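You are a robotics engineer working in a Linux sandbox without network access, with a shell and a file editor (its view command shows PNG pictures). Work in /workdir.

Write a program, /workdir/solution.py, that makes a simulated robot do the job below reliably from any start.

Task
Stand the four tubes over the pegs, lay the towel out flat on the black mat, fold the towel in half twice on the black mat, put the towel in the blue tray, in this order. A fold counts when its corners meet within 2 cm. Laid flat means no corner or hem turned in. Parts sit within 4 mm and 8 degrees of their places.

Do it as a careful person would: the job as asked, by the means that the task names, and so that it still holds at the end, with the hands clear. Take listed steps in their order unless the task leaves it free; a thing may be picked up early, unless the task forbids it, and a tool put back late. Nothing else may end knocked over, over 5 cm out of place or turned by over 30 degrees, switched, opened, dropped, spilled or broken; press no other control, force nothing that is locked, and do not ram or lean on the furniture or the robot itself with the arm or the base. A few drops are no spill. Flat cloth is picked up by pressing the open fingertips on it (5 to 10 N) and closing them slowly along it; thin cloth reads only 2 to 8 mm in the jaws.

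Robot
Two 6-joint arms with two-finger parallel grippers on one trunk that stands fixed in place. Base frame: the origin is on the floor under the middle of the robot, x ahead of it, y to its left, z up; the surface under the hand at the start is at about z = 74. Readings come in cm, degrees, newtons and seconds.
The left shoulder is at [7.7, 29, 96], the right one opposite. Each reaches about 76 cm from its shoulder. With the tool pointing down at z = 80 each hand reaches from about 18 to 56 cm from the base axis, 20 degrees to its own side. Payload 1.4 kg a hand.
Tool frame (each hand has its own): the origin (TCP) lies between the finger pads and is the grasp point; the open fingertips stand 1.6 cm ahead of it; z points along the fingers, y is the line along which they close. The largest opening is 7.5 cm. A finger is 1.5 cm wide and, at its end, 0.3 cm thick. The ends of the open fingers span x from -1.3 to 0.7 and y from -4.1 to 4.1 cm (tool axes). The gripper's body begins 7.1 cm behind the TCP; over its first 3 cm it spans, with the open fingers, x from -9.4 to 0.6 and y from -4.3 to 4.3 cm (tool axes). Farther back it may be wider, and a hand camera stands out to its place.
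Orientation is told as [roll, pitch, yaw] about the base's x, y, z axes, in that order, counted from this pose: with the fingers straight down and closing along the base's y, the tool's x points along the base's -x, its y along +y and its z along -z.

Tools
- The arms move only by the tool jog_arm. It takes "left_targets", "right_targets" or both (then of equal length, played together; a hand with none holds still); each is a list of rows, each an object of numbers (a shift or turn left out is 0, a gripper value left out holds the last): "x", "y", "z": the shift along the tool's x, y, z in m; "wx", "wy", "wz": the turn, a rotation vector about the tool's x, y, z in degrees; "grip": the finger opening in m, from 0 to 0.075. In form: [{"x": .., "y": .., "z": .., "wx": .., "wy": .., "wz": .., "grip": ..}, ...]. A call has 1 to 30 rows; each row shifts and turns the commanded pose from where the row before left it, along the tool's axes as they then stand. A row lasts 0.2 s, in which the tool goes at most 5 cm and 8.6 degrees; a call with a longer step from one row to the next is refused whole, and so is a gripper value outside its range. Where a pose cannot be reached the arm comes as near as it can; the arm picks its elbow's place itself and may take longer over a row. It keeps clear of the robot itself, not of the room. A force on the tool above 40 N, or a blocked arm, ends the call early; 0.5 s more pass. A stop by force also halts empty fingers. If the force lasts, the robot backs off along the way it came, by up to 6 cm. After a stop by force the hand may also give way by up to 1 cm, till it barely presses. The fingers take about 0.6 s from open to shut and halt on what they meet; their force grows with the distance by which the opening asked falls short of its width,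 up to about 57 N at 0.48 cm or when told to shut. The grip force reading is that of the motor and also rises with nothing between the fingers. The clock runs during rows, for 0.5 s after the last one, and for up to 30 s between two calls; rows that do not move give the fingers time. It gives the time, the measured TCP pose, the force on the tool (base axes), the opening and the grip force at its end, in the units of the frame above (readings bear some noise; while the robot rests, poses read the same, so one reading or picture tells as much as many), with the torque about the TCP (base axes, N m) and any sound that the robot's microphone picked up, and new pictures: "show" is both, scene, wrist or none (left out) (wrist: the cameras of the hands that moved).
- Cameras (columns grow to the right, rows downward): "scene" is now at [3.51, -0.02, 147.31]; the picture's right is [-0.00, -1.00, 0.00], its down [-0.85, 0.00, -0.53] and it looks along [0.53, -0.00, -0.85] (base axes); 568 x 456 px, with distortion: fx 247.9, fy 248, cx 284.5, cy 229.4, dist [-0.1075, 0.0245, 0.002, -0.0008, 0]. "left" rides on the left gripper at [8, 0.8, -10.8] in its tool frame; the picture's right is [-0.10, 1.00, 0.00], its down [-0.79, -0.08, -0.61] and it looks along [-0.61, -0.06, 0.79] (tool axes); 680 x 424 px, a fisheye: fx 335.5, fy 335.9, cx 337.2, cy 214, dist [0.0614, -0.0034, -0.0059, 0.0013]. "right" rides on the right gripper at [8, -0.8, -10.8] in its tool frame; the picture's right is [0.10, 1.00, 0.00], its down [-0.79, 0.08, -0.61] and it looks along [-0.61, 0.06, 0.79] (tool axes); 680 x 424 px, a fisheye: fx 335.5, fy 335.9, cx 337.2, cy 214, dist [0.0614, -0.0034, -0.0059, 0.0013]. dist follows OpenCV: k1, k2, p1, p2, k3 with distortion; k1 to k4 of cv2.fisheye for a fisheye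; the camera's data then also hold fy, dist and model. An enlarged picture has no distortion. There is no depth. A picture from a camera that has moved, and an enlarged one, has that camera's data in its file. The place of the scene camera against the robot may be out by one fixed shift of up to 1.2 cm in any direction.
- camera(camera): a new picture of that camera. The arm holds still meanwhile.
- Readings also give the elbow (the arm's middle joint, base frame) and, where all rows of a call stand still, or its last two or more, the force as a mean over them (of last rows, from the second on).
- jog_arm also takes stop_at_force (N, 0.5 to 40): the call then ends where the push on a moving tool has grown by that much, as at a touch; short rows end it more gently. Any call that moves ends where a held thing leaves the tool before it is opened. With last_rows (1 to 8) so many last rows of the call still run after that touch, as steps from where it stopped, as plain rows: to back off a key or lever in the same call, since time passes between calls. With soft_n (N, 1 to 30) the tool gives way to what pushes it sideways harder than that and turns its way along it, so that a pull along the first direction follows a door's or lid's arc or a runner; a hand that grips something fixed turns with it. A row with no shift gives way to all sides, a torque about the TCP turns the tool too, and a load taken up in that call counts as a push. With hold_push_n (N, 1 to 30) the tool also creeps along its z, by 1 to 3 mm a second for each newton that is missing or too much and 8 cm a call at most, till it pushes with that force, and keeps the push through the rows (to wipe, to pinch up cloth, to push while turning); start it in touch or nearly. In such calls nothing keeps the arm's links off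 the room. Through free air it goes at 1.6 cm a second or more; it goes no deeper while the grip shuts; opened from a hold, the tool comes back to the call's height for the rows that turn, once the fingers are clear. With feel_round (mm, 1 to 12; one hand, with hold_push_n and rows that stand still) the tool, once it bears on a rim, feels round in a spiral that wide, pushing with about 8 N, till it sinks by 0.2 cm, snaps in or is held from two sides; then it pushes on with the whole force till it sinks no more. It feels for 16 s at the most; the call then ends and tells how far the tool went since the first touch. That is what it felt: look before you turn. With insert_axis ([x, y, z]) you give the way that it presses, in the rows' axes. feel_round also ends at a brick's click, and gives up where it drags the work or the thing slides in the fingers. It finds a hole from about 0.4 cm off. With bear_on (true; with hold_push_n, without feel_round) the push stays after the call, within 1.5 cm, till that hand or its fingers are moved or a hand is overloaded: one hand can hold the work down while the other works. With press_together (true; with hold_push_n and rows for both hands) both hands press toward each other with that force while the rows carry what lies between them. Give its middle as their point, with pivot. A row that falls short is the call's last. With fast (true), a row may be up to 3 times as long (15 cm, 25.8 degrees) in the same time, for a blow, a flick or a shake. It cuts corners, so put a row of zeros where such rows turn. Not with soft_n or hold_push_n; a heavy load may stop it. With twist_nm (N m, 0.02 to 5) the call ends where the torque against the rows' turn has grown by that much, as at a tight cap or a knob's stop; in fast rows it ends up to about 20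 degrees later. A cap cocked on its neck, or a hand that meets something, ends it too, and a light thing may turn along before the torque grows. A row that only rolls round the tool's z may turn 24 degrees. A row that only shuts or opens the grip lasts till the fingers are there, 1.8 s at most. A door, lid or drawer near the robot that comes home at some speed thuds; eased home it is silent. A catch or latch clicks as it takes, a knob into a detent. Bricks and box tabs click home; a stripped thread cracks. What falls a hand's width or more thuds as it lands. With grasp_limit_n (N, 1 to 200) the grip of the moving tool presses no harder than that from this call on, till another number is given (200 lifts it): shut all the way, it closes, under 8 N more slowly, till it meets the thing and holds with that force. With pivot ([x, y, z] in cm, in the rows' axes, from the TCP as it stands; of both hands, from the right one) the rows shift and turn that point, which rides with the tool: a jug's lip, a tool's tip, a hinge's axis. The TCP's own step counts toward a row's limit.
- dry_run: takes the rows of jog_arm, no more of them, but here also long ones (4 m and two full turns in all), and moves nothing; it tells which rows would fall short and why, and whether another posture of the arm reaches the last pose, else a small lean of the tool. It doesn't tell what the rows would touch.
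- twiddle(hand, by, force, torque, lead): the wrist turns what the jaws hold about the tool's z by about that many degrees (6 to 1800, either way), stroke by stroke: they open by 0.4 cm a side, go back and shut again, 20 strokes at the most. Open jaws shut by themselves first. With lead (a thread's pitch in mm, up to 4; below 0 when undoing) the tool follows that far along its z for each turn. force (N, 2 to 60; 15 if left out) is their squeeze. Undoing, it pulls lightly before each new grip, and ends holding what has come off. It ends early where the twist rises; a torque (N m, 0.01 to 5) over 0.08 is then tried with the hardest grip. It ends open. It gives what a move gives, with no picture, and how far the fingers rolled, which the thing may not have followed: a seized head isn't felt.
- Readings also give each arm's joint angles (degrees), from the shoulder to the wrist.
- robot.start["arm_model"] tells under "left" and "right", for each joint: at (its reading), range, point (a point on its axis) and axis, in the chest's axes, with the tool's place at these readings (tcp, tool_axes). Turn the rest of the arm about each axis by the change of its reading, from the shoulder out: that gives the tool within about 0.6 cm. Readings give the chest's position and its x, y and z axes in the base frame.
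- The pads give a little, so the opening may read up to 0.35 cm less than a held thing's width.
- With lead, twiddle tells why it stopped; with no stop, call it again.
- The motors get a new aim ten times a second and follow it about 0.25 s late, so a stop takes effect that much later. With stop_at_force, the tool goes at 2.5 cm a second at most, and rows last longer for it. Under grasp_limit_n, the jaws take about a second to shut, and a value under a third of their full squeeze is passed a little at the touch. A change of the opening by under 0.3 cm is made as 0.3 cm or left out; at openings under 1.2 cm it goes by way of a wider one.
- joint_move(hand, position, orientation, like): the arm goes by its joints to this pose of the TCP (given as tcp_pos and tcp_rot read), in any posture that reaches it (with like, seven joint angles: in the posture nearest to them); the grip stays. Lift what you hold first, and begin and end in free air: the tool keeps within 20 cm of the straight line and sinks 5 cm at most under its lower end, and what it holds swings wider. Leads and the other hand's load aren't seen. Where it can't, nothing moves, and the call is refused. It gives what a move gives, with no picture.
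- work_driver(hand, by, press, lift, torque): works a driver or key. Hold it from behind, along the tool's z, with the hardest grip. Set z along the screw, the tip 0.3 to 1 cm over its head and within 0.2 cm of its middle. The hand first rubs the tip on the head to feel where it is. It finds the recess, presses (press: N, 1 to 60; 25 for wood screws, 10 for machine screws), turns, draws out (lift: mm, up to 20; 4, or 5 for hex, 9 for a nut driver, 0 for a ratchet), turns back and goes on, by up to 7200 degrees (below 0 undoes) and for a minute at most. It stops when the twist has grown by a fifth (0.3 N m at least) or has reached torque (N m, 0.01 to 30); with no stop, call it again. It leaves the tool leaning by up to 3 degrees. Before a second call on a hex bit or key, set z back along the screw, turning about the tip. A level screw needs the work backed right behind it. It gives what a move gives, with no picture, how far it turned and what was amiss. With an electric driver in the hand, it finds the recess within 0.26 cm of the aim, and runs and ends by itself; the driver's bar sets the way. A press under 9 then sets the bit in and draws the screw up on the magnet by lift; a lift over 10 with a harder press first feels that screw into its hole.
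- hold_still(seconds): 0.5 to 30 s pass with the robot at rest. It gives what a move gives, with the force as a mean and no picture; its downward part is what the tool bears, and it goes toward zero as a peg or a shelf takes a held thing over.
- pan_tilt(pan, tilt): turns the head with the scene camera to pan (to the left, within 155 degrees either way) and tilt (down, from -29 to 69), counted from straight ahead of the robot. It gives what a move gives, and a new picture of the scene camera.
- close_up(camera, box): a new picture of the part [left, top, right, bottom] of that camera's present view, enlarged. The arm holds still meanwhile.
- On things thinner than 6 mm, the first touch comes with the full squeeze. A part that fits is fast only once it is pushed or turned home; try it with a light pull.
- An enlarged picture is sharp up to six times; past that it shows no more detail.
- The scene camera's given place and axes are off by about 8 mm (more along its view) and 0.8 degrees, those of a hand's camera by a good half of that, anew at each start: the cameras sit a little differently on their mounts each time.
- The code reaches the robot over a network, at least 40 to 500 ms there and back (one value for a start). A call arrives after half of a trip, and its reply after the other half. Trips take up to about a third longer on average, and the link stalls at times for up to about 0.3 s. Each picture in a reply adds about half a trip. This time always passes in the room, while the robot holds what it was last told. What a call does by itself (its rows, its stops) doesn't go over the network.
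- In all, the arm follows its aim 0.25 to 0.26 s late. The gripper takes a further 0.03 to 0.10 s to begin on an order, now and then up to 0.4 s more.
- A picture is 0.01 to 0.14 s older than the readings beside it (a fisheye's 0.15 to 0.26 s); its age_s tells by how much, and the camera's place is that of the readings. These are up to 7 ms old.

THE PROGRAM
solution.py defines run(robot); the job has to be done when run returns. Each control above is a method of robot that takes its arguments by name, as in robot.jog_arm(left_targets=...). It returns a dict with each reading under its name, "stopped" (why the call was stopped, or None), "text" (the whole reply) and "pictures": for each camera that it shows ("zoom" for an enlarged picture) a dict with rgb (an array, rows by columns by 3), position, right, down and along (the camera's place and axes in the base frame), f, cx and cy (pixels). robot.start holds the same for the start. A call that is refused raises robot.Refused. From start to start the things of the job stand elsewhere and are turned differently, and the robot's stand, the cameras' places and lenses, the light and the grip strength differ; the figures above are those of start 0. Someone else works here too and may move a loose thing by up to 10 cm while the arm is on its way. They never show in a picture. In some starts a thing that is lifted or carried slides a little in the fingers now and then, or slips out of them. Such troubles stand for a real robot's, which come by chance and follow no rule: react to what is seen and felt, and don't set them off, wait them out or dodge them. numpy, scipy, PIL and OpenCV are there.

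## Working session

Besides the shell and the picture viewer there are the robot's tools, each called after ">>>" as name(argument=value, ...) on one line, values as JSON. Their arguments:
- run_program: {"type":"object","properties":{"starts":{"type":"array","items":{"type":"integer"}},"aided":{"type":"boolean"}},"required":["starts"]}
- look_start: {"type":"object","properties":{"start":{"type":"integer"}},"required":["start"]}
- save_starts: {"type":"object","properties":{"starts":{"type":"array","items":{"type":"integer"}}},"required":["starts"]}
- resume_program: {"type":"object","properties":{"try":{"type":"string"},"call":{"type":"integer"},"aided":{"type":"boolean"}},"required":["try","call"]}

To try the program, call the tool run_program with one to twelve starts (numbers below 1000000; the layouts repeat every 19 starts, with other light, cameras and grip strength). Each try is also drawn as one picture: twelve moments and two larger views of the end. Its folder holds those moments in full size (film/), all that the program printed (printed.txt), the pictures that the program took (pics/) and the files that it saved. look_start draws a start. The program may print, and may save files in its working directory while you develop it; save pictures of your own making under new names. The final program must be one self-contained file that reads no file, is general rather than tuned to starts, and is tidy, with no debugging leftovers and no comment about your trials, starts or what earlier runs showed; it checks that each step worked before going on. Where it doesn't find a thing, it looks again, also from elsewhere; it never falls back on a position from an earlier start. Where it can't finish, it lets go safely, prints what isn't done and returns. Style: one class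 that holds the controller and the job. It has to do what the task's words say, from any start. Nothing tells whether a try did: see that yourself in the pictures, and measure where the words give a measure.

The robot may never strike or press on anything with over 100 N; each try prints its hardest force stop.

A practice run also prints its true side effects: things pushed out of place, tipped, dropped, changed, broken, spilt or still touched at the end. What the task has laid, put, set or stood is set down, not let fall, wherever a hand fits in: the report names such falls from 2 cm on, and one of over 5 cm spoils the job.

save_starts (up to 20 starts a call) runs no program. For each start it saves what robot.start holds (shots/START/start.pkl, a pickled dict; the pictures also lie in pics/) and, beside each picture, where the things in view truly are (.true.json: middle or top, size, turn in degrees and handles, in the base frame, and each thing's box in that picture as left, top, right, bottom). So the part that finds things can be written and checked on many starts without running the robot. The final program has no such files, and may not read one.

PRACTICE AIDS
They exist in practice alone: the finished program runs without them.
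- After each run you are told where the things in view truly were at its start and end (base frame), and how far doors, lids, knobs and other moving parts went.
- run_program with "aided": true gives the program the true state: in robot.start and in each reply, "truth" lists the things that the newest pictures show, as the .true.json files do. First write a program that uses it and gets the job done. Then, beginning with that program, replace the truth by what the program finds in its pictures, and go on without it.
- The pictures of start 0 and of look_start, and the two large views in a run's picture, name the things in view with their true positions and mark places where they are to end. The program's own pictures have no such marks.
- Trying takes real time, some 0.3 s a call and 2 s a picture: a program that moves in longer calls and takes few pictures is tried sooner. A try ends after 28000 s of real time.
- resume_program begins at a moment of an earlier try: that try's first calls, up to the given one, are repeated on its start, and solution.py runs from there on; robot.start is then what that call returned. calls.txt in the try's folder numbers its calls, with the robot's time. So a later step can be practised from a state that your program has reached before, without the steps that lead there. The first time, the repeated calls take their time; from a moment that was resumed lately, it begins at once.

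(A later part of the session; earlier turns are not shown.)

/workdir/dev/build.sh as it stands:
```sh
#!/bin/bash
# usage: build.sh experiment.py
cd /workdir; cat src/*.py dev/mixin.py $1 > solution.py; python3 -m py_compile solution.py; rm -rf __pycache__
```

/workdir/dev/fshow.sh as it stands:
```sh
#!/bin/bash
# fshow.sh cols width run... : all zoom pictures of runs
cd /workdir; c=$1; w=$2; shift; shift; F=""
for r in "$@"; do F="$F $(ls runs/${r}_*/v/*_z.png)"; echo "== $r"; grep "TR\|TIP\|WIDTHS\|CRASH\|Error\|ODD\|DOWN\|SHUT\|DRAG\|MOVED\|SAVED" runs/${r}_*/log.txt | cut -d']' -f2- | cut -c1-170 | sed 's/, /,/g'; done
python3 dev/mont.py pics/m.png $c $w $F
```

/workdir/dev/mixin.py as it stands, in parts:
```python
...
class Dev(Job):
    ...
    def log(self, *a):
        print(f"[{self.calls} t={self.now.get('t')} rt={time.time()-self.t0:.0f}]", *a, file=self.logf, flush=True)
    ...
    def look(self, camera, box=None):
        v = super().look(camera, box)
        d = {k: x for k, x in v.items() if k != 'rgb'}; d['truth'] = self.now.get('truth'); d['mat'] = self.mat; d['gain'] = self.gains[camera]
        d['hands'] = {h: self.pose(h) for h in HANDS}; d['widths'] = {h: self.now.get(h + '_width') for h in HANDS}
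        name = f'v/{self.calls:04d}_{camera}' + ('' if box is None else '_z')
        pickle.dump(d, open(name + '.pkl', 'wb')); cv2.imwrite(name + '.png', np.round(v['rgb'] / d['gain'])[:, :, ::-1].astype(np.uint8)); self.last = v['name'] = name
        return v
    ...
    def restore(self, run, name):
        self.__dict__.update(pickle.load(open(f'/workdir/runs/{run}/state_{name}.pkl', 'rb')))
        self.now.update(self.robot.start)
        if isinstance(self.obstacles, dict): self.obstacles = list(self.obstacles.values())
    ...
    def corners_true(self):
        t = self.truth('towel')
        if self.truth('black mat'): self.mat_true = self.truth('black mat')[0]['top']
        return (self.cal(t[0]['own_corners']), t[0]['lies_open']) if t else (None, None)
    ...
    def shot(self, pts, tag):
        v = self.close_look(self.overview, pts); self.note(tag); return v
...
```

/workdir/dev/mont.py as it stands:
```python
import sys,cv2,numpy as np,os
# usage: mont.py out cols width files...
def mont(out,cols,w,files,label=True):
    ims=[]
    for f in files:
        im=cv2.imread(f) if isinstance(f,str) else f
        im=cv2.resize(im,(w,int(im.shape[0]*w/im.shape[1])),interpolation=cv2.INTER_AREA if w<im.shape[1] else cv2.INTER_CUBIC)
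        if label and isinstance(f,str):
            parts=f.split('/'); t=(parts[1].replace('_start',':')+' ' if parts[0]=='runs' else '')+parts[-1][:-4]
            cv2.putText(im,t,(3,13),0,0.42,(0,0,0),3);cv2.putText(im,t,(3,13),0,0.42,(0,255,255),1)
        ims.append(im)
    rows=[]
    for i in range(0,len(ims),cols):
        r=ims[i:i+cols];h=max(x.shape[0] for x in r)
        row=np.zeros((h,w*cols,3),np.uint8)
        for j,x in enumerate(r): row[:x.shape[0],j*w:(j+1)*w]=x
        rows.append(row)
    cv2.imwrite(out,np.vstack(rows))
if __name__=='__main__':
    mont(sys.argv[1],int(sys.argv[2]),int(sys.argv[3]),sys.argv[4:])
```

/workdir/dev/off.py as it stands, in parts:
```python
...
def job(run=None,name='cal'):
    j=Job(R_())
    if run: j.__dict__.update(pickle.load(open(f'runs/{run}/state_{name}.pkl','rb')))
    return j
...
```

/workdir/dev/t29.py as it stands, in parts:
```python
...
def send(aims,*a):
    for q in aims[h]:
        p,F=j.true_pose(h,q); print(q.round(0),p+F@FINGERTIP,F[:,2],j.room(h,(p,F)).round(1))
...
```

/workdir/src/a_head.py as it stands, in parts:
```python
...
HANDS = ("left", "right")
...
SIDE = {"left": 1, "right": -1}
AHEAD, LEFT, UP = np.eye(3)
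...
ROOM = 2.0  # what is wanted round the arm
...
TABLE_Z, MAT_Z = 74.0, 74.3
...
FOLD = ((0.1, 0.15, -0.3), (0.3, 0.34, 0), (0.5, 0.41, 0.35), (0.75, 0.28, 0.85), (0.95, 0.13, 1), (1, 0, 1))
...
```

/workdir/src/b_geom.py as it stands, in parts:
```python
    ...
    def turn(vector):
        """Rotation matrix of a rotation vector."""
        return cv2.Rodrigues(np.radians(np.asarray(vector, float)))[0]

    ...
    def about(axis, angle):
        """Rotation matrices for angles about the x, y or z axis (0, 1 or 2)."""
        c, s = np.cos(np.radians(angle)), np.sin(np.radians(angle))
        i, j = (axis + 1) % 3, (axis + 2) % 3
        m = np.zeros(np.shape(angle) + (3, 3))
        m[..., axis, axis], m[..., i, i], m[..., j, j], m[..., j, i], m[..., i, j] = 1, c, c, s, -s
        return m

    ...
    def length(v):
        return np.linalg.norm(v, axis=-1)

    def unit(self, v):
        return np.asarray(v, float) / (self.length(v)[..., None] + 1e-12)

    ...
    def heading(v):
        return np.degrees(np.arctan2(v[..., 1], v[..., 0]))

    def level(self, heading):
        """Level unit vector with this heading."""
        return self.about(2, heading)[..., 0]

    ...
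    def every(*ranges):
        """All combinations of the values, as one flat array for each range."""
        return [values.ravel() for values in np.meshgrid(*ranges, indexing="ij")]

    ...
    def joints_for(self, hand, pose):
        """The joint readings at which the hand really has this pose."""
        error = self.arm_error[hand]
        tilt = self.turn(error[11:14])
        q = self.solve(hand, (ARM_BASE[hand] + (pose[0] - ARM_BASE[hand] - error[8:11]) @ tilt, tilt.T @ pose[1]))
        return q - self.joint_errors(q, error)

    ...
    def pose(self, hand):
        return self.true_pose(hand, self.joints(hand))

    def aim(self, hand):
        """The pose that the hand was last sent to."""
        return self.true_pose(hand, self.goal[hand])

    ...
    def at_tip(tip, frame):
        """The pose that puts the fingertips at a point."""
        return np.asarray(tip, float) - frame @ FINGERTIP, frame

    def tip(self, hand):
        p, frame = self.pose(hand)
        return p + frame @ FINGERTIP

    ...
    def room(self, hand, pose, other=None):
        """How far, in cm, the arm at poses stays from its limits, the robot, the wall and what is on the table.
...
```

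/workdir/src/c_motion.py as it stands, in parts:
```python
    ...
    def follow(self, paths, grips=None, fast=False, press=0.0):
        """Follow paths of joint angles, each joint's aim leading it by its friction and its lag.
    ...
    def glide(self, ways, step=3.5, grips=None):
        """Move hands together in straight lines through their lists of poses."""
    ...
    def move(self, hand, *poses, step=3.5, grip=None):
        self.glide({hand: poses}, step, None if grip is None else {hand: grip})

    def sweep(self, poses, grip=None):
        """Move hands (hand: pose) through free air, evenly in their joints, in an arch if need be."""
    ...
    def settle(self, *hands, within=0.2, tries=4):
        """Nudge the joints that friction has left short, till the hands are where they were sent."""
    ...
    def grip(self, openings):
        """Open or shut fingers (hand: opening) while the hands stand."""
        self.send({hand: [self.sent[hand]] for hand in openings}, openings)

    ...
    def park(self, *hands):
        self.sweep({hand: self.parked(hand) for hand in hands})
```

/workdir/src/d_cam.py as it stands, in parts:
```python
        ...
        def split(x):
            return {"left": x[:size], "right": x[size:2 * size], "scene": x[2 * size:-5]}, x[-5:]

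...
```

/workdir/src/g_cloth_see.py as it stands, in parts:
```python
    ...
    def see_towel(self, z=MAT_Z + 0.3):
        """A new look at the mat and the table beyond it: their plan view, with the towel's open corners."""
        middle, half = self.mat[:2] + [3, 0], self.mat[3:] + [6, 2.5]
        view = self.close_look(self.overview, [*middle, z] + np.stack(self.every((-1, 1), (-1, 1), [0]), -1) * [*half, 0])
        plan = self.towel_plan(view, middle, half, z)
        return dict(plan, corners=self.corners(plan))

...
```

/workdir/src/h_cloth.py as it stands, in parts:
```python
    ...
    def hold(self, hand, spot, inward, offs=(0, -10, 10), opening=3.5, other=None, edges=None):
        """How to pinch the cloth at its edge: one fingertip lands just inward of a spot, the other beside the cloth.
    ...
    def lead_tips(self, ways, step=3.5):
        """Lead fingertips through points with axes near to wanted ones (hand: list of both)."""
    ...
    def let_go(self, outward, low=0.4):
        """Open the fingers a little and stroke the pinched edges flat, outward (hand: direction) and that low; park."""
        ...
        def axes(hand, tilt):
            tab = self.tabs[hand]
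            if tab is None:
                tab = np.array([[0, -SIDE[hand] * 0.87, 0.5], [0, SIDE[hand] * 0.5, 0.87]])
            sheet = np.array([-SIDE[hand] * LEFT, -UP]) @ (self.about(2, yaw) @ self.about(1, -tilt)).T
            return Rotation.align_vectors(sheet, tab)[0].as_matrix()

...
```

```bash
cd /workdir; cat > dev/lib2.py <<'E'
def tr(j,tag,pic=False,rel=None):
    if pic: j.shot(np.array([[26,-22,74],[26,22,74],[50,-22,90],[50,22,90.]])+[0,j.mat[1],0],'raw'+tag)
    else: j.look('scene')
    C=j.corners_true()[0]; C=C if C is None else C[j.order]-(0 if rel is None else rel)
    j.log('TR',tag,None if C is None else C.round(1).tolist(),[(j.now[h+'_width']) for h in HANDS]); return C
def flat_of(run):
    import re,json
    L=open(f'/workdir/runs/{run}/log.txt').read().split('FLAT'); C=np.array(json.loads(L[1].split('\n')[0]))
    T=np.array(json.loads(re.findall(r'shot \S+ \w+ (\[\[.*\]\]) ',L[0])[-1])); return C,np.linalg.norm(C[:,None]-T,axis=2).argmin(1)
def flipped(j,F,d,tilt,yaw):
    return j.about(2,yaw)@j.turn(tilt*np.cross(d,UP))@F
def scoop_plan(j,h,c,d,c2,yaw,tilts=range(20,51,10),tilts2=range(0,51,10)):
    flip,lean,t1,t2=j.every((90,-90),range(-40,41,10),tilts,tilts2)
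    R=lambda t:Rotation.from_rotvec(t[:,None]*np.cross(d,UP),degrees=True).as_matrix()
    F=j.axes(j.heading(d)+flip,lean); A=R(t1)@F; B=j.about(2,yaw)@R(-t2)@F
    ra=j.room(h,j.at_tip(c+1.5*UP+d,A)); rb=j.room(h,j.at_tip(c2+1.5*UP,B))
    cost=0.3*np.abs(lean)-0.3*t1-0.3*t2+40*np.maximum(ROOM-np.minimum(ra,rb),0); i=cost.argmin()
    j.log('SCOOP',h,flip[i],'lean',lean[i],'tilts',t1[i],t2[i],'rooms',ra[i].round(1),rb[i].round(1))
    return F[i],t1[i],t2[i]
def scoop(j,h,c,d,F,tilt,w=3.5,under=0.8,force=4,out=1.2,rise=0.5):
    A=flipped(j,F,d,tilt,0); n=A[:,1]*np.sign(A[:,1]@d); base=np.r_[c[:2],MAT_Z+0.3*n[2]]
    at=lambda s,z=0,o=w:j.at_tip(base+s*d+z*UP+o/2*n,A)
    j.sweep({h:at(-out,7)},grip=w); j.move(h,at(-out,1.2),step=2.5); j.settle(h,within=0.25,tries=3)
    j.move(h,at(-out),step=0.7); j.follow({h:[j.goal[h]]},press=force); T=lambda p:((j.pose(h)[0]-p[0])@np.c_[d,np.cross(UP,d),UP]).round(2)
    a=T(at(-out)); j.look(h,[170,40,510,260])
    j.follow({h:[j.joints_for(h,at(s)) for s in np.linspace(-out,under,6)[1:]]},press=force); b=T(at(under)); j.look(h,[170,40,510,260])
    ws=np.r_[np.arange(w-0.5,0.8,-0.5),0,0]; P=[at(under+rise*(w-o)/2*n@d,rise*(w-o)/2*n[2],o) for o in np.maximum(ws,0.4)]
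    j.follow({h:[j.joints_for(h,p) for p in P]},{h:ws}); j.tabs[h]=None
    j.log('SHUT',a,b,T(P[-1]),j.now[h+'_width'],j.now[h+'_gripper_force']); j.look(h,[170,40,510,260]); return j.tip(h)
def flip_over(j,h,start,end,d,F,t1,t2,yaw,bulge=6,pics=1,ref=None,lift=1.0):
    way=end-start; L=j.length(way)
    Q=[(start+s*way+lift*z*L*UP+bulge*np.interp(s,[0,.3,.75,1],[0,1,1,0])*AHEAD,flipped(j,F,d,t1-(t1+t2)*u,yaw*u)) for s,z,u in ((0.1,0.15,0.1),(0.3,0.34,0.35),(0.5,0.41,0.55),(0.75,0.28,0.85),(0.94,0.1,1),(1,0,1))]
    if pics: j.lead_tips({h:Q[:3]},2); tr(j,'top',1,j.tip(h)); j.lead_tips({h:Q[3:]},2)
    else: j.lead_tips({h:Q},2)
    j.settle(h); j.log('TIP',j.tip(h)-end); tr(j,'end',pics,ref); j.look(h,[170,40,510,260])
def slip_out(j,h,out,w=2.0):
    p,F=j.aim(h); j.grip({h:w}); j.tabs.pop(h,None)
    j.move(h,(p+1.5*out-0.8*F[:,2],F),(p+3*out-2.5*F[:,2],F),step=1); j.move(h,(p+3*out-2.5*F[:,2]+6*UP,F)); j.park(h)
E
cat dev/lib2.py > dev/e34.py; cat >> dev/e34.py <<'E'
def main(j):
    j.restore('065_start45','fold1'); C,j.order=flat_of('065_start45'); T=tr(j,'start',0,C[1]); T=T+C[1]; j.log('TR',T.round(1).tolist())
    h={79:'right',80:'left'}.get(j.run_no,'left')
    along=j.unit((T[0]-T[1])*[1,1,0]); ahead=np.cross(along,UP); d=j.unit(along+ahead); d2=j.unit(ahead-along)
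    c=np.r_[T[1,:2],MAT_Z]; c2=np.r_[T[0,:2],MAT_Z]
    F,t1,t2=scoop_plan(j,h,c,d,c2,90); s=scoop(j,h,c,d,F,t1); tr(j,'shut',0,c)
    flip_over(j,h,s,c2+1.8*d2+1.3*UP,d,F,t1,t2,90,ref=c2); slip_out(j,h,-d2); tr(j,'done',0,c2); j.see_towel(tag='fold2')
E
dev/build.sh dev/e34.py
```

```text
(no output)
```

>>> resume_program(try="065_start45", call=227, aided=true)

```text
start 45: the program ran to its end; ended at 405 s after 5 calls; force stops 0; side effects: none; picture: runs/079_start45/film.png
truly, at the start (base frame, cm): peg drainer middle [55.0, -24.6, 76.5], turned -86.0 degrees; rinsed tube middle [61.5, -34.4, 77.3], turned -159.0 degrees; rinsed tube middle [44.9, -22.8, 77.3], turned 165.0 degrees; rinsed tube middle [37.8, -25.8, 77.3], turned -52.0 degrees; rinsed tube middle [35.7, -33.3, 77.3], turned -124.0 degrees; towel middle [55.4, 40.7, 75.9], its own corners [[50.9, 46.1, 77.2], [50.3, 31.8, 74.5], [63.6, 32.1, 74.5], [62.6, 49.1, 74.8]], 30% lying open; black mat top [43.0, 3.5, 74.3], turned -90.0 degrees; tray top [33.5, 39.2, 74.4], turned -93.0 degrees; blue tray middle [33.5, 39.2, 75.1], turned -93.0 degrees; low tub middle [55.8, 40.6, 76.0], turned -88.0 degrees
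truly, at the end (base frame, cm): peg drainer middle [55.0, -24.6, 76.5], turned -86.0 degrees; rinsed tube middle [61.5, -34.4, 77.3], turned -159.0 degrees; rinsed tube middle [44.9, -22.8, 77.3], turned 165.0 degrees; rinsed tube middle [37.8, -25.8, 77.3], turned -52.0 degrees; rinsed tube middle [35.7, -33.3, 77.3], turned -124.0 degrees; towel middle [35.1, 2.9, 74.6], its own corners [[30.2, -14.5, 74.9], [29.2, 19.2, 74.9], [28.9, 19.6, 75.9], [29.6, -13.3, 76.1]], 54% lying open; black mat top [43.0, 3.5, 74.3], turned -90.0 degrees; tray top [33.5, 39.2, 74.4], turned -93.0 degrees; blue tray middle [33.5, 39.2, 75.1], turned -93.0 degrees; low tub middle [55.8, 40.6, 76.0], turned -88.0 degrees
CRASH Blocked('a pose was out of reach')
```

>>> resume_program(try="065_start45", call=227, aided=true)

```text
start 45: the program ran to its end; ended at 436 s after 28 calls; force stops 0; side effects: none; picture: runs/080_start45/film.png
truly, at the start (base frame, cm): peg drainer middle [55.0, -24.6, 76.5], turned -86.0 degrees; rinsed tube middle [61.5, -34.4, 77.3], turned -159.0 degrees; rinsed tube middle [44.9, -22.8, 77.3], turned 165.0 degrees; rinsed tube middle [37.8, -25.8, 77.3], turned -52.0 degrees; rinsed tube middle [35.7, -33.3, 77.3], turned -124.0 degrees; towel middle [55.4, 40.7, 75.9], its own corners [[50.9, 46.1, 77.2], [50.3, 31.8, 74.5], [63.6, 32.1, 74.5], [62.6, 49.1, 74.8]], 30% lying open; black mat top [43.0, 3.5, 74.3], turned -90.0 degrees; tray top [33.5, 39.2, 74.4], turned -93.0 degrees; blue tray middle [33.5, 39.2, 75.1], turned -93.0 degrees; low tub middle [55.8, 40.6, 76.0], turned -88.0 degrees
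truly, at the end (base frame, cm): peg drainer middle [55.0, -24.6, 76.5], turned -86.0 degrees; rinsed tube middle [61.5, -34.4, 77.3], turned -159.0 degrees; rinsed tube middle [44.9, -22.8, 77.3], turned 165.0 degrees; rinsed tube middle [37.8, -25.8, 77.3], turned -52.0 degrees; rinsed tube middle [35.7, -33.3, 77.3], turned -124.0 degrees; towel middle [34.8, 11.3, 75.0], its own corners [[29.7, 19.2, 75.7], [29.0, 19.1, 74.5], [28.3, 19.7, 74.9], [27.9, 18.3, 74.9]], 28% lying open; black mat top [43.0, 3.5, 74.3], turned -90.0 degrees; tray top [33.5, 39.2, 74.4], turned -93.0 degrees; blue tray middle [33.5, 39.2, 75.1], turned -93.0 degrees; low tub middle [55.8, 40.6, 76.0], turned -88.0 degrees
```

```bash
cd /workdir; sed -i 's/"TR\\|/"SCOOP\\|TR\\|/' dev/fshow.sh; dev/fshow.sh 4 440 079 080
```

```text
== 079
 TR start [[-0.3,33.3,0.6],[0.6,-0.4,0.6],[-0.6,33.7,1.6],[-0.0,0.8,1.8]] [1.5,1.52]
 TR [[28.5,18.6,74.9],[29.4,-15.1,74.9],[28.2,19.0,75.9],[28.8,-13.9,76.1]]
 SCOOP right -90 lean 10 tilts 30 0 rooms -0.9 -0.9
 ODD jog_arm {'right hand out of reach,approached as far as the arm can': "row 4 (row 4: the arm would meet the robot's body; short by 1.9 cm and 5.0 degrees)"}
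 CRASH Traceback (most recent call last):
== 080
 TR start [[-0.3,33.3,0.6],[0.6,-0.4,0.6],[-0.6,33.7,1.6],[-0.0,0.8,1.8]] [1.5,1.52]
 TR [[28.5,18.6,74.9],[29.4,-15.1,74.9],[28.2,19.0,75.9],[28.8,-13.9,76.1]]
 SCOOP left -90 lean 10 tilts 20 10 rooms -0.4 0.7
 SHUT [ 0.15  0.43 -0.05] [-1.52  0.34 -0.06] [-0.42  0.52  0.17] 0.2 11.9
 TR shut [[-0.9,33.7,0.6],[0.8,1.0,1.0],[-1.2,34.1,1.6],[-0.2,1.6,1.8]] [0.2,1.52]
 TR top [[-7.3,16.9,-13.1],[0.2,-0.1,0.3],[-7.6,17.3,-12.1],[-1.1,-0.3,1.1]] [0.2,1.52]
 TIP [0.12 0.08 0.07]
 TR end [[-0.1,-0.1,0.3],[1.4,-0.8,1.9],[-0.5,0.5,1.2],[0.3,-1.9,2.6]] [0.2,1.52]
 TR done [[-0.2,-0.1,0.2],[0.5,-0.0,1.4],[-0.9,0.5,0.6],[-1.3,-0.9,0.6]] [2.0,1.52]ls: cannot access 'runs/079_*/v/*_z.png': No such file or directory
```

View /workdir/pics/m.png

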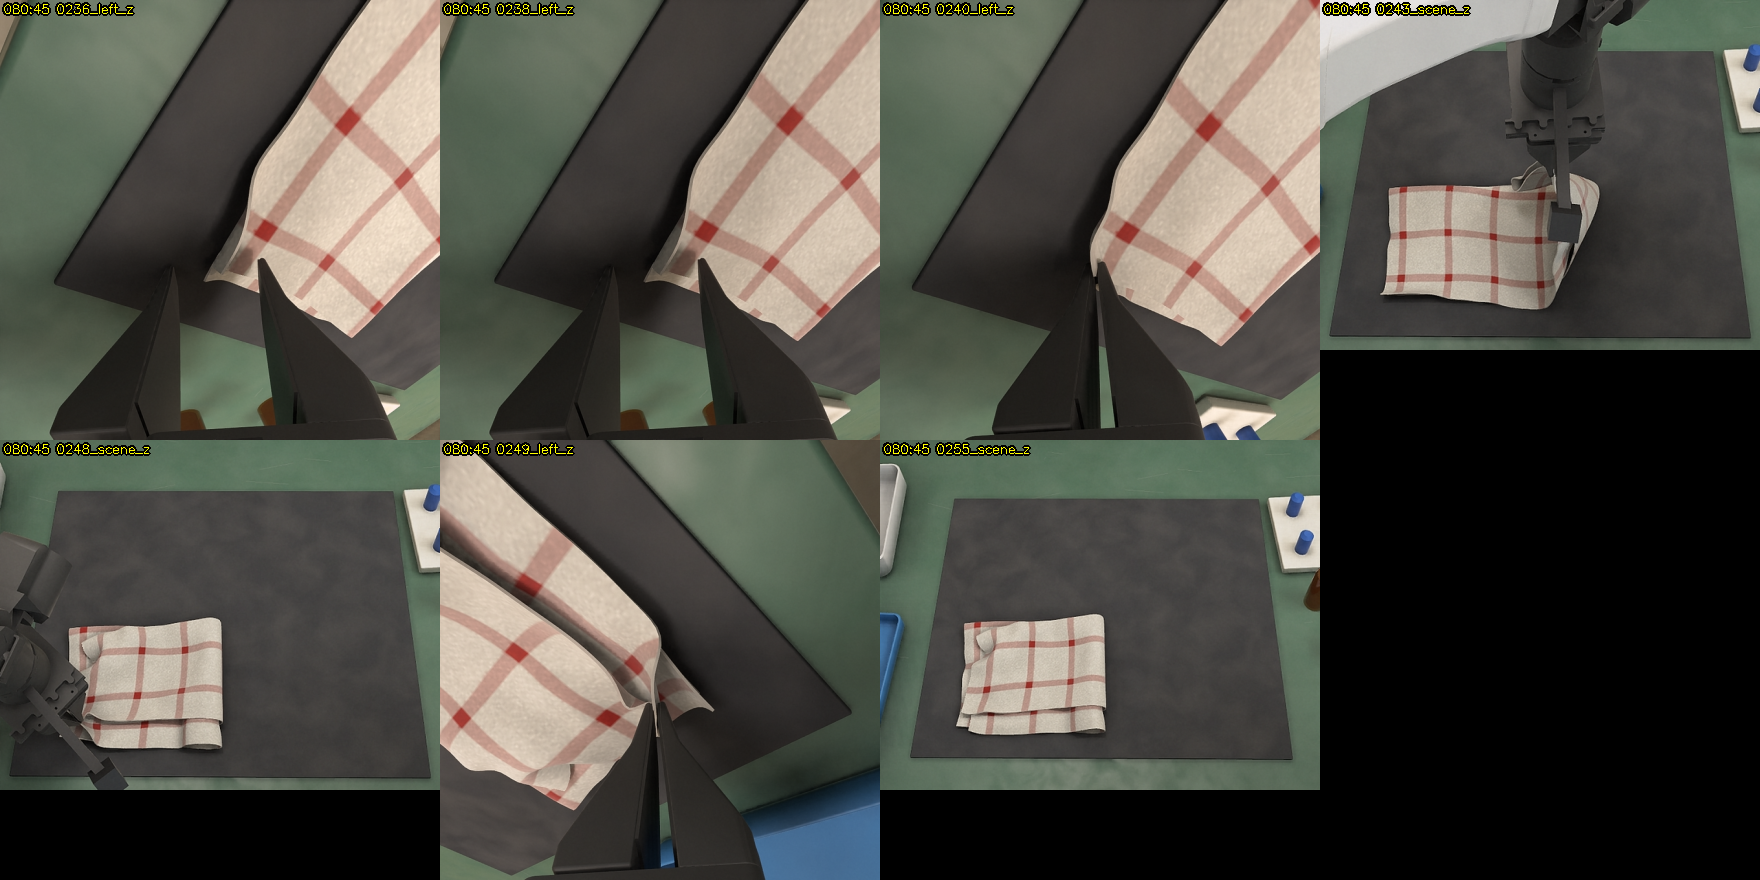

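```bash
cd /workdir; cat >> dev/lib2.py <<'E'
BOX=[230,70,450,220]
def pinch6(j,holds,force=10,pics=0):
    above=lambda z:{h:j.at_tip(H['tip']+z*UP,H['frame']) for h,H in holds.items()}; w=max(H['opening'] for H in holds.values())
    j.sweep(above(7),grip=w); j.glide({h:[p] for h,p in above(1.4).items()},step=2.5); j.settle(*holds,within=0.25,tries=3)
    j.glide({h:[p] for h,p in above(0).items()},step=0.7); j.follow({h:[j.goal[h]] for h in holds},press=force)
    ws=np.r_[np.arange(w-0.33,0.8,-0.33),0,0]
    for part in (np.array_split(ws,3) if pics else [ws]):
        if pics: j.look('left',BOX)
        j.send({h:[j.sent[h]]*len(part) for h in holds},dict.fromkeys(holds,part))
    j.tabs.update({h:H['tab'] for h,H in holds.items()})
    for h,H in holds.items(): j.log('SHUT',j.tip(h)-H['tip'],j.now[h+'_width'],j.now[h+'_gripper_force'])
    j.glide({h:[j.at_tip(j.tip(h)+2*UP,H['frame'])] for h,H in holds.items()},step=1.5)
    if pics: j.look('left',BOX)
def fold1(j,C,inset=1.5,deep=2.5,w=3.5,tilt=30,short=1.8,low=0.8,pics=1,shape=FOLD,wipe=0.8):
    near,far=C[:2],C[2:]; toward,along=j.unit((near-far).sum(0)),j.unit(far[1]-far[0])
    holds={h:j.hold(h,c+(deep-1.3)*toward+inset*SIDE[h]*along,toward,opening=w) for h,c in zip(HANDS,far)}
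    pinch6(j,holds,pics=pics); rel=np.r_[C[:2],C[:2]]; tr(j,'lift',0,np.array([j.tip(h) for h in HANDS*2]))
    apart=j.length(holds['left']['tip']-holds['right']['tip'])*j.unit(near[0]-near[1]); ways={}
    for h,H in holds.items():
        way=near.mean(0)+SIDE[h]*apart/2-short*toward-H['tip']
        ways[h]=[(H['tip']+s*way+max(z*j.length(way),low+0.5)*UP,j.turn(t*tilt*np.cross(UP,j.unit(way)))@H['frame']) for s,z,t in shape]
    if pics: j.lead_tips({h:W[:3] for h,W in ways.items()},2); j.look('left',BOX); j.lead_tips({h:W[3:] for h,W in ways.items()},2)
    else: j.lead_tips(ways,2)
    j.settle(*holds); tr(j,'end',0,rel); j.log('TIP',[j.tip(h)-c for h,c in zip(HANDS,near)],[j.pose(h)[1][:,2] for h in HANDS]); p=j.aim('left')
    if pics: j.look('left',BOX); j.grip(dict.fromkeys(HANDS,1.5)); j.look('left',BOX); tr(j,'open',0,rel)
    j.let_go(dict.fromkeys(HANDS,toward),wipe); tr(j,'wiped',0,rel); j.see_towel(tag='fold1')
    if pics: j.sweep({'left':(p[0]+3*UP+3*toward,p[1])},grip=7); j.look('left',[200,40,480,230]); j.park('left')
E
cat dev/lib2.py > dev/e35.py; cat >> dev/e35.py <<'E'
def main(j):
    j.restore('065_start45','flat'); C,j.order=flat_of('065_start45'); tr(j,'start',0,C)
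    fold1(j,C)
E
dev/build.sh dev/e35.py
```

```text
(no output)
```

>>> resume_program(try="065_start45", call=205, aided=true)

```text
start 45: the program ran to its end; ended at 409 s after 36 calls; force stops 0; side effects: none; picture: runs/081_start45/film.png
truly, at the start (base frame, cm): peg drainer middle [55.0, -24.6, 76.5], turned -86.0 degrees; rinsed tube middle [61.5, -34.4, 77.3], turned -159.0 degrees; rinsed tube middle [44.9, -22.8, 77.3], turned 165.0 degrees; rinsed tube middle [37.8, -25.8, 77.3], turned -52.0 degrees; rinsed tube middle [35.7, -33.3, 77.3], turned -124.0 degrees; towel middle [55.4, 40.7, 75.9], its own corners [[50.9, 46.1, 77.2], [50.3, 31.8, 74.5], [63.6, 32.1, 74.5], [62.6, 49.1, 74.8]], 30% lying open; black mat top [43.0, 3.5, 74.3], turned -90.0 degrees; tray top [33.5, 39.2, 74.4], turned -93.0 degrees; blue tray middle [33.5, 39.2, 75.1], turned -93.0 degrees; low tub middle [55.8, 40.6, 76.0], turned -88.0 degrees
truly, at the end (base frame, cm): peg drainer middle [55.0, -24.6, 76.5], turned -86.0 degrees; rinsed tube middle [61.5, -34.4, 77.3], turned -159.0 degrees; rinsed tube middle [44.9, -22.8, 77.3], turned 165.0 degrees; rinsed tube middle [37.8, -25.8, 77.3], turned -52.0 degrees; rinsed tube middle [35.7, -33.3, 77.3], turned -124.0 degrees; towel middle [35.1, 3.0, 74.6], its own corners [[29.8, -14.4, 74.8], [29.2, 19.2, 75.1], [29.0, 19.6, 75.9], [29.5, -13.1, 75.9]], 55% lying open; black mat top [43.0, 3.5, 74.3], turned -90.0 degrees; tray top [33.5, 39.2, 74.4], turned -93.0 degrees; blue tray middle [33.5, 39.2, 75.1], turned -93.0 degrees; low tub middle [55.8, 40.6, 76.0], turned -88.0 degrees
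```

```bash
cd /workdir; dev/fshow.sh 5 380 081
```

```text
== 081
 TR start [[-0.3,0.0,1.3],[0.2,-0.2,0.7],[-0.1,0.1,0.1],[0.1,0.5,0.1]] [1.5,1.52]
 SHUT [-1.63 -0.06 -0.22] 0.22 60.3
 SHUT [-1.35 -0.25 -0.41] 0.22 37.5
 TR lift [[-22.3,0.4,0.1],[-22.5,-2.5,-0.4],[-0.3,1.5,0.0],[-0.1,-1.0,0.2]] [0.2,0.22]
 TR end [[-0.3,0.0,1.3],[0.3,-0.3,0.7],[1.1,0.2,1.4],[1.8,0.8,1.8]] [0.2,0.2]
 TIP [array([ 1.71,-1.24, 1.25]),array([1.95,1.42,1.38])] [array([ 0.47, 0.02,-0.88]),array([ 0.28, 0.18,-0.94])]
 TR open [[-0.3,0.0,1.3],[0.3,-0.3,0.7],[1.4,0.4,2.0],[2.3,0.8,1.6]] [1.52,1.52]
 TR wiped [[-1.0,0.0,0.8],[0.2,-0.3,0.5],[-1.2,0.4,1.6],[-0.1,1.0,1.6]] [1.52,1.52]
```

View /workdir/pics/m.png

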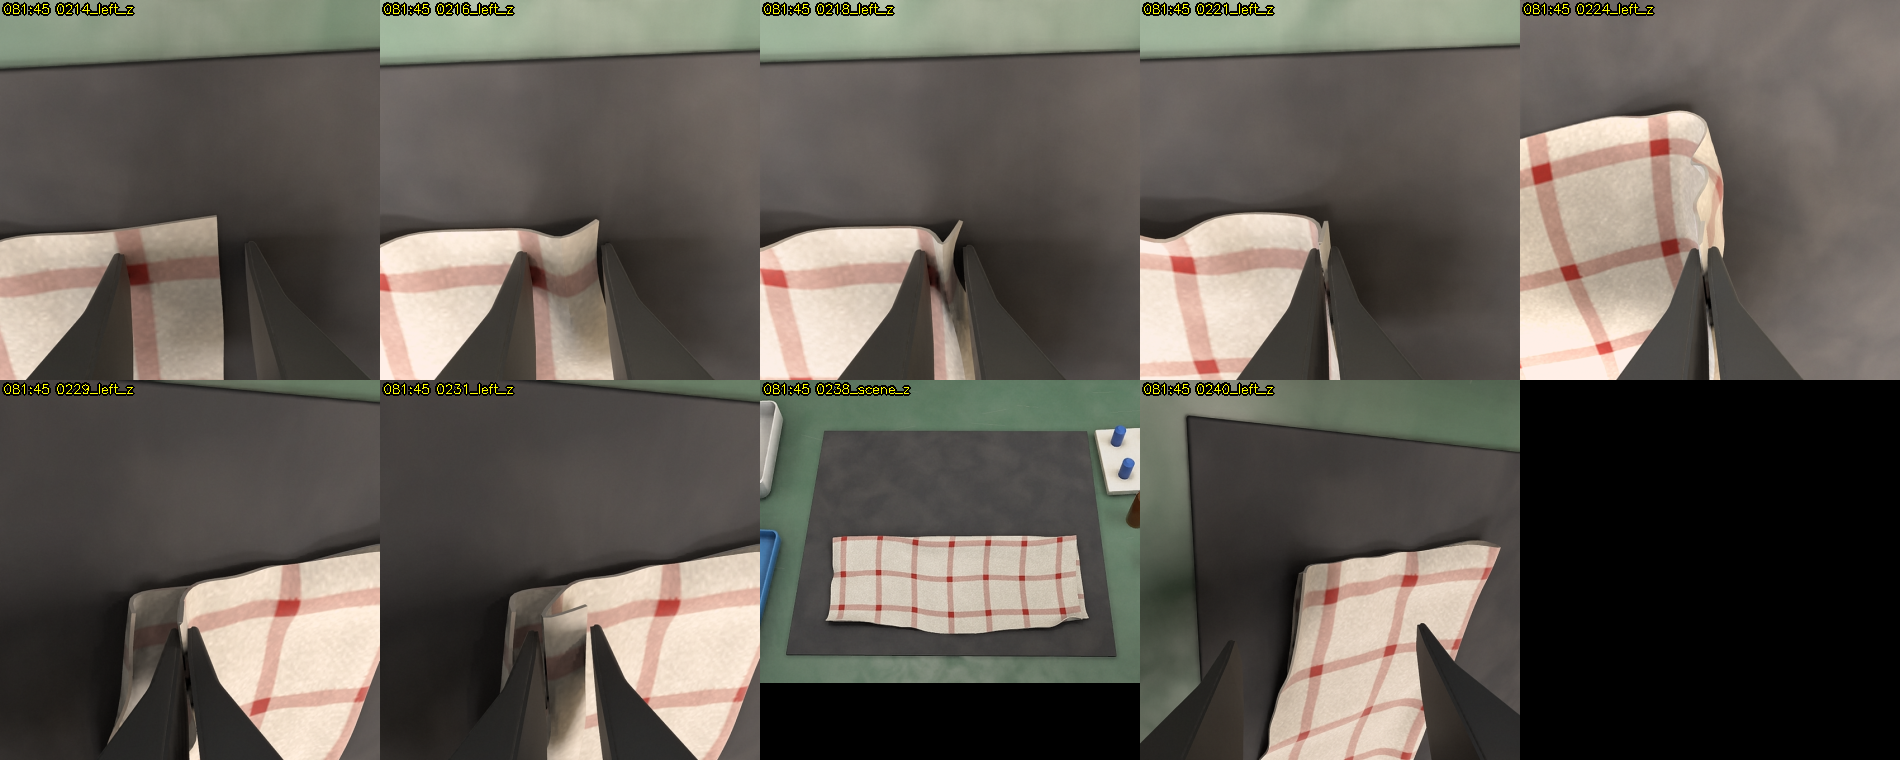

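```bash
cd /workdir; cat dev/off.py | head -40; cat > dev/t20.py <<'E'
exec(open('/workdir/dev/off.py').read())
j=job(); j.wall=43.5
def plan(h,c,c2,sgn):
    along=j.unit(c2-c); ahead=AHEAD
    off,flip,lean,t1,t2,slack=j.every((45,30,15),(90,-90),range(-40,51,10),(10,20,30),range(0,51,10),(0,15,30))
    hd=j.heading(along)-sgn*off; d=j.level(hd); yaw=sgn*(2*off-slack)
    R=lambda t:Rotation.from_rotvec(t[:,None]*np.cross(d,UP),degrees=True).as_matrix()
    F=j.axes(hd+flip,lean); A=R(t1)@F; B=j.about(2,yaw)@R(-t2)@F
    ra=j.room(h,j.at_tip(c+0.6*UP+0.5*d,A)); rb=j.room(h,j.at_tip(c2+1.3*UP+j.unit(AHEAD-along)*1.8,B))
    cost=0.3*np.abs(lean)+0.3*abs(t1-20)-0.3*t2+40*np.maximum(ROOM-np.minimum(ra,rb),0)+0.3*slack+0.3*(45-off); i=cost.argmin()
    return f'{off[i]} {flip[i]:3d} L{lean[i]:3d} t{t1[i]}/{t2[i]:2d} s{slack[i]:2d} r{ra[i]:.1f}/{rb[i]:.1f}'
for h,sgn in (('left',1),('right',1),('left',-1)):
    print(h,'R->L' if sgn>0 else 'L->R')
    for x in (28,30.5,33):
        print(x,' | '.join(plan(h,np.array([x,y-sgn*16.75,MAT_Z]),np.array([x,y+sgn*16.75,MAT_Z]),sgn) for y in (-7,-4,0,4)))
E
python3 dev/t20.py
```

```text
import sys,glob,json,os,pickle; sys.path.insert(0,'/workdir/dev'); os.chdir('/workdir')
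from mont import mont
exec(''.join(open(f).read() for f in sorted(glob.glob('src/*.py'))))
np.set_printoptions(precision=2, suppress=True, linewidth=200)
class R_: start={}
def job(run=None,name='cal'):
    j=Job(R_())
    if run: j.__dict__.update(pickle.load(open(f'runs/{run}/state_{name}.pkl','rb')))
    return j
def view(f):
    f=f[:-4] if f.endswith(('.png','.pkl')) else f
    v=pickle.load(open(f+'.pkl','rb')); v['rgb']=cv2.imread(f+'.png')[:,:,::-1].copy(); v['name']=f
    if 'gain' not in v:
        o=sorted(glob.glob(os.path.dirname(f)+'/*_'+v['camera']+'.png'))
        if o:
            w=pickle.load(open(o[0][:-4]+'.pkl','rb')); w['rgb']=cv2.imread(o[0])[:,:,::-1]; v['gain']=GREY/job().own_grey(w)
        else: v['gain']=GREY/np.median(v['rgb'][v['rgb'].max(-1)<110],0)
    v['rgb']=(v['rgb']*v['gain']).astype(np.float32); return v
def truth(i):
    d={}
    for c in ['scene','left','right']:
        for o in json.load(open(f'/workdir/shots/{i%19}/pics/000_{c}.true.json'))['things']:
            o=dict(o);o.pop('box',None); d[json.dumps(o)]=o
    T={}
    for o in d.values(): T.setdefault(o['name'],[]).append(o)
    return T
def bgr(v): return np.clip(v['rgb'][:,:,::-1],0,255).astype(np.uint8).copy()
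def draw_plan(plan,corners=(),true=None,text=''):
    im=bgr(plan)[::-1,::-1].copy(); H,W=im.shape[:2]; P=lambda p: ip((W-1-(p[1]-plan['grid'][0,0,1])/CELL,H-1-(p[0]-plan['grid'][0,0,0])/CELL))
    cv2.drawContours(im,cv2.findContours(plan['cloth'][::-1,::-1].astype(np.uint8),cv2.RETR_LIST,cv2.CHAIN_APPROX_NONE)[0],-1,(0,160,0),1)
    for p in ([] if true is None else true): cv2.circle(im,P(p),4,(255,0,0),1)
    for c in corners:
        cv2.line(im,P(c['tip']),P(c['tip']+5*c['edges'][0]),(0,255,255),2); cv2.line(im,P(c['tip']),P(c['tip']+2.5*c['edges'][1]),(255,255,0),2)
        cv2.putText(im,f"{c['doubt']:.1f}/{c['missing']:.1f}",tuple(np.add(P(c['tip']),(-30,-6)).tolist()),0,0.5,(255,0,255),1)
    cv2.putText(im,text,(3,14),0,0.5,(0,255,255),1); return im
def ip(p): return tuple(int(round(float(x))) for x in p)
left R->L
28 45 -90 L 50 t10/10 s 0 r-1.6/-0.5 | 45 -90 L 50 t10/10 s 0 r-1.6/-0.5 | 45 -90 L 10 t10/10 s 0 r-0.3/0.8 | 45 -90 L  0 t10/30 s 0 r-0.5/-0.5
30.5 45 -90 L 40 t10/20 s 0 r-0.0/0.1 | 45 -90 L 40 t10/20 s 0 r-0.0/0.1 | 45 -90 L 20 t10/10 s 0 r0.5/1.5 | 45 -90 L 10 t10/10 s 0 r1.9/3.1
33 45 -90 L 40 t10/20 s 0 r2.1/2.3 | 45 -90 L 30 t10/20 s 0 r2.2/2.3 | 45 -90 L 20 t10/20 s 0 r2.9/2.8 | 45 -90 L 10 t10/30 s 0 r4.3/2.6
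right R->L
28 15 -90 L-10 t20/ 0 s 0 r2.1/4.9 | 15 -90 L-10 t20/ 0 s15 r2.1/2.6 | 15 -90 L  0 t10/ 0 s30 r0.5/2.4 | 30  90 L  0 t10/ 0 s30 r-1.3/-0.1
30.5 45 -90 L  0 t20/10 s 0 r2.1/4.9 | 45 -90 L 10 t10/10 s 0 r1.9/3.1 | 45 -90 L 10 t10/ 0 s 0 r1.9/3.0 | 45 -90 L 20 t10/ 0 s 0 r0.5/2.6
33 45 -90 L 10 t20/30 s 0 r2.9/2.6 | 45 -90 L 10 t20/20 s 0 r2.9/2.7 | 45 -90 L 20 t10/20 s 0 r2.9/2.8 | 45 -90 L 30 t10/20 s 0 r2.2/2.3
left L->R
28 45  90 L 50 t10/10 s 0 r-1.6/-0.5 | 30 -90 L  0 t10/ 0 s30 r-1.3/-0.1 | 15  90 L  0 t10/ 0 s30 r0.5/2.4 | 15  90 L-10 t20/ 0 s15 r2.1/2.6
30.5 45  90 L 40 t10/20 s 0 r-0.0/0.1 | 45  90 L 20 t10/ 0 s 0 r0.5/2.6 | 45  90 L 10 t10/ 0 s 0 r1.9/3.0 | 45  90 L 10 t10/10 s 0 r1.9/3.1
33 45  90 L 30 t10/10 s 0 r2.2/2.7 | 45  90 L 30 t10/20 s 0 r2.2/2.3 | 45  90 L 20 t10/20 s 0 r2.9/2.8 | 45  90 L 10 t20/20 s 0 r2.9/2.7
```

```bash
cd /workdir; cat >> dev/lib2.py <<'E'
def plan2(j,h,c,c2,offs=(45,30,15),t1s=(10,20)):
    along=j.unit(c2-c); sgn=np.sign(along[1]); ahead=np.cross(along,UP)*sgn
    off,flip,lean,t1,t2,slack=j.every(offs,(90,-90),range(-40,51,10),t1s,range(-20,51,10),(0,15,30))
    hd=j.heading(along)-sgn*off; d=j.level(hd); yaw=sgn*(2*off-slack)
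    R=lambda t:Rotation.from_rotvec(t[:,None]*np.cross(d,UP),degrees=True).as_matrix()
    F=j.axes(hd+flip,lean); A=R(t1)@F; B=j.about(2,yaw)@R(-t2)@F
    ra=j.room(h,j.at_tip(c+0.6*UP+0.5*j.unit(ahead+along),A)); rb=j.room(h,j.at_tip(c2+1.3*UP+j.unit(ahead-along)*1.8,B))
    cost=0.3*np.abs(lean)+0.3*abs(t1-20)-0.3*t2+40*np.maximum(0.8-np.minimum(ra,rb),0)+0.3*slack+0.6*(45-off); i=cost.argmin()
    j.log('SCOOP',f'{h} {off[i]} {flip[i]:3d} L{lean[i]:3d} t{t1[i]}/{t2[i]:2d} s{slack[i]:2d} r{ra[i]:.1f}/{rb[i]:.1f}')
    return d[i],F[i],t1[i],t2[i],yaw[i]
def scoop2(j,h,c,d,F,tilt,w=3.8,out=1.0,end=1.4,force=2,pics=1):
    A=flipped(j,F,d,tilt,0); n=A[:,1]*np.sign(A[:,1]@d); base=np.r_[c[:2],MAT_Z+0.3*n[2]]
    at=lambda s,z=0,o=w:j.at_tip(base+s*d+z*UP+o/2*n,A)
    j.sweep({h:at(-out,7)},grip=w); j.move(h,at(-out,1.2),step=2.5); j.settle(h,within=0.25,tries=3)
    j.move(h,at(-out),step=0.7); j.follow({h:[j.goal[h]]},press=force); T=lambda p:((j.pose(h)[0]-p[0])@np.c_[d,np.cross(UP,d),UP]).round(2)
    a=T(at(-out))
    if pics: j.look(h,BOX)
    ws=np.r_[np.arange(w-0.4,0.8,-0.4),0,0]; P=[at(-out+(out+end)*(w-o)/(w-0.4),0,o) for o in np.maximum(ws,0.4)]
    j.follow({h:[j.joints_for(h,p) for p in P]},{h:ws},press=force); j.tabs[h]=None
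    j.log('SHUT',a,T(P[-1]),j.now[h+'_width'],j.now[h+'_gripper_force'])
    if pics: j.look(h,BOX)
    return j.tip(h)
E
cat dev/lib2.py > dev/e34.py; cat >> dev/e34.py <<'E'
def main(j):
    j.restore('065_start45','fold1'); C,j.order=flat_of('065_start45'); T=tr(j,'start',0,C[1]); T=T+C[1]
    h='right'; offs={82:(45,),83:(15,)}[j.run_no]
    along=j.unit((T[0]-T[1])*[1,1,0]); ahead=np.cross(along,UP); d2=j.unit(ahead-along); d1=j.unit(ahead+along)
    c=np.r_[T[1,:2],MAT_Z]; c2=np.r_[T[0,:2],MAT_Z]
    d,F,t1,t2,yaw=plan2(j,h,c,c2,offs); s=scoop2(j,h,c+(0.6*ahead if offs[0]<30 else 0),d,F,t1); tr(j,'shut',0,c)
    flip_over(j,h,s,c2+1.5*d2+1.2*UP,d,F,t1,t2,yaw,bulge=8,ref=c2); slip_out(j,h,-d2); tr(j,'done',0,c2); j.see_towel(tag='fold2')
E
dev/build.sh dev/e34.py
```

```text
(no output)
```

>>> resume_program(try="065_start45", call=227, aided=true)

```text
start 45: the program ran to its end; ended at 430 s after 23 calls; force stops 0; side effects: none; picture: runs/082_start45/film.png
truly, at the start (base frame, cm): peg drainer middle [55.0, -24.6, 76.5], turned -86.0 degrees; rinsed tube middle [61.5, -34.4, 77.3], turned -159.0 degrees; rinsed tube middle [44.9, -22.8, 77.3], turned 165.0 degrees; rinsed tube middle [37.8, -25.8, 77.3], turned -52.0 degrees; rinsed tube middle [35.7, -33.3, 77.3], turned -124.0 degrees; towel middle [55.4, 40.7, 75.9], its own corners [[50.9, 46.1, 77.2], [50.3, 31.8, 74.5], [63.6, 32.1, 74.5], [62.6, 49.1, 74.8]], 30% lying open; black mat top [43.0, 3.5, 74.3], turned -90.0 degrees; tray top [33.5, 39.2, 74.4], turned -93.0 degrees; blue tray middle [33.5, 39.2, 75.1], turned -93.0 degrees; low tub middle [55.8, 40.6, 76.0], turned -88.0 degrees
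truly, at the end (base frame, cm): peg drainer middle [55.0, -24.6, 76.5], turned -86.0 degrees; rinsed tube middle [61.5, -34.4, 77.3], turned -159.0 degrees; rinsed tube middle [44.9, -22.8, 77.3], turned 165.0 degrees; rinsed tube middle [37.8, -25.8, 77.3], turned -52.0 degrees; rinsed tube middle [35.7, -33.3, 77.3], turned -124.0 degrees; towel middle [33.7, 8.3, 75.2], its own corners [[26.5, -4.1, 74.4], [29.1, 19.2, 74.5], [28.5, 19.7, 75.3], [29.7, 17.8, 75.9]], 35% lying open; black mat top [43.0, 3.5, 74.3], turned -90.0 degrees; tray top [33.5, 39.2, 74.4], turned -93.0 degrees; blue tray middle [33.5, 39.2, 75.1], turned -93.0 degrees; low tub middle [55.8, 40.6, 76.0], turned -88.0 degrees
```

>>> resume_program(try="065_start45", call=227, aided=true)

```text
start 45: the program ran to its end; ended at 430 s after 23 calls; force stops 0; side effects: none; picture: runs/083_start45/film.png
truly, at the start (base frame, cm): peg drainer middle [55.0, -24.6, 76.5], turned -86.0 degrees; rinsed tube middle [61.5, -34.4, 77.3], turned -159.0 degrees; rinsed tube middle [44.9, -22.8, 77.3], turned 165.0 degrees; rinsed tube middle [37.8, -25.8, 77.3], turned -52.0 degrees; rinsed tube middle [35.7, -33.3, 77.3], turned -124.0 degrees; towel middle [55.4, 40.7, 75.9], its own corners [[50.9, 46.1, 77.2], [50.3, 31.8, 74.5], [63.6, 32.1, 74.5], [62.6, 49.1, 74.8]], 30% lying open; black mat top [43.0, 3.5, 74.3], turned -90.0 degrees; tray top [33.5, 39.2, 74.4], turned -93.0 degrees; blue tray middle [33.5, 39.2, 75.1], turned -93.0 degrees; low tub middle [55.8, 40.6, 76.0], turned -88.0 degrees
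truly, at the end (base frame, cm): peg drainer middle [55.0, -24.6, 76.5], turned -86.0 degrees; rinsed tube middle [61.5, -34.4, 77.3], turned -159.0 degrees; rinsed tube middle [44.9, -22.8, 77.3], turned 165.0 degrees; rinsed tube middle [37.8, -25.8, 77.3], turned -52.0 degrees; rinsed tube middle [35.7, -33.3, 77.3], turned -124.0 degrees; towel middle [35.7, 10.2, 75.3], its own corners [[30.3, 18.8, 76.1], [29.1, 19.2, 74.8], [29.0, 19.6, 75.9], [41.9, 5.7, 74.5]], 28% lying open; black mat top [43.0, 3.5, 74.3], turned -90.0 degrees; tray top [33.5, 39.2, 74.4], turned -93.0 degrees; blue tray middle [33.5, 39.2, 75.1], turned -93.0 degrees; low tub middle [55.8, 40.6, 76.0], turned -88.0 degrees
```

```bash
cd /workdir; dev/fshow.sh 6 320 082 083
```

```text
== 082
 TR start [[-0.3,33.3,0.6],[0.6,-0.4,0.6],[-0.6,33.7,1.6],[-0.0,0.8,1.8]] [1.5,1.52]
 SCOOP right 45 -90 L 10 t10/-10 s 0 r1.0/3.5
 SHUT [-0.34  0.2  -0.27] [-0.82  0.12 -0.18] 0.1 60.5
 TR shut [[-0.9,33.7,0.5],[-0.0,-0.1,0.0],[-1.2,34.1,1.5],[-0.6,1.2,1.2]] [1.5,0.1]
 TR top [[-9.0,17.2,-13.2],[-8.2,-16.6,-13.3],[-9.3,17.6,-12.2],[-0.9,-0.1,1.3]] [1.5,0.0]
 TIP [-0.16 -0.08 -0.11]
 TR end [[-0.1,0.0,0.1],[-2.8,-23.3,0.1],[-0.6,0.5,1.1],[0.2,-2.0,2.3]] [1.5,0.0]
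 TR done [[-0.1,0.0,0.2],[-2.8,-23.3,0.1],[-0.7,0.5,1.0],[0.5,-1.4,1.6]] [1.5,2.0]
== 083
 TR start [[-0.3,33.3,0.6],[0.6,-0.4,0.6],[-0.6,33.7,1.6],[-0.0,0.8,1.8]] [1.5,1.52]
 SCOOP right 15 -90 L  0 t20/-20 s 0 r1.1/3.6
 SHUT [-0.31  0.27 -0.4 ] [-0.21 -0.38 -0.18] 0.18 7.7
 TR shut [[-0.9,33.7,0.5],[1.1,1.2,0.6],[-1.2,34.1,1.6],[0.2,1.6,1.5]] [1.5,0.18]
 TR top [[-9.3,16.9,-12.9],[-0.1,-0.2,0.6],[-9.6,17.3,-11.9],[3.4,3.0,-13.1]] [1.5,0.18]
 TIP [ 0.04  0.02 -0.09]
 TR end [[-0.1,0.0,0.4],[1.0,-1.3,1.7],[-0.5,0.4,1.4],[12.6,-13.6,0.3]] [1.5,0.18]
 TR done [[-0.1,0.0,0.5],[1.1,-0.4,1.8],[-0.2,0.4,1.6],[12.6,-13.6,0.2]] [1.5,1.98]
```

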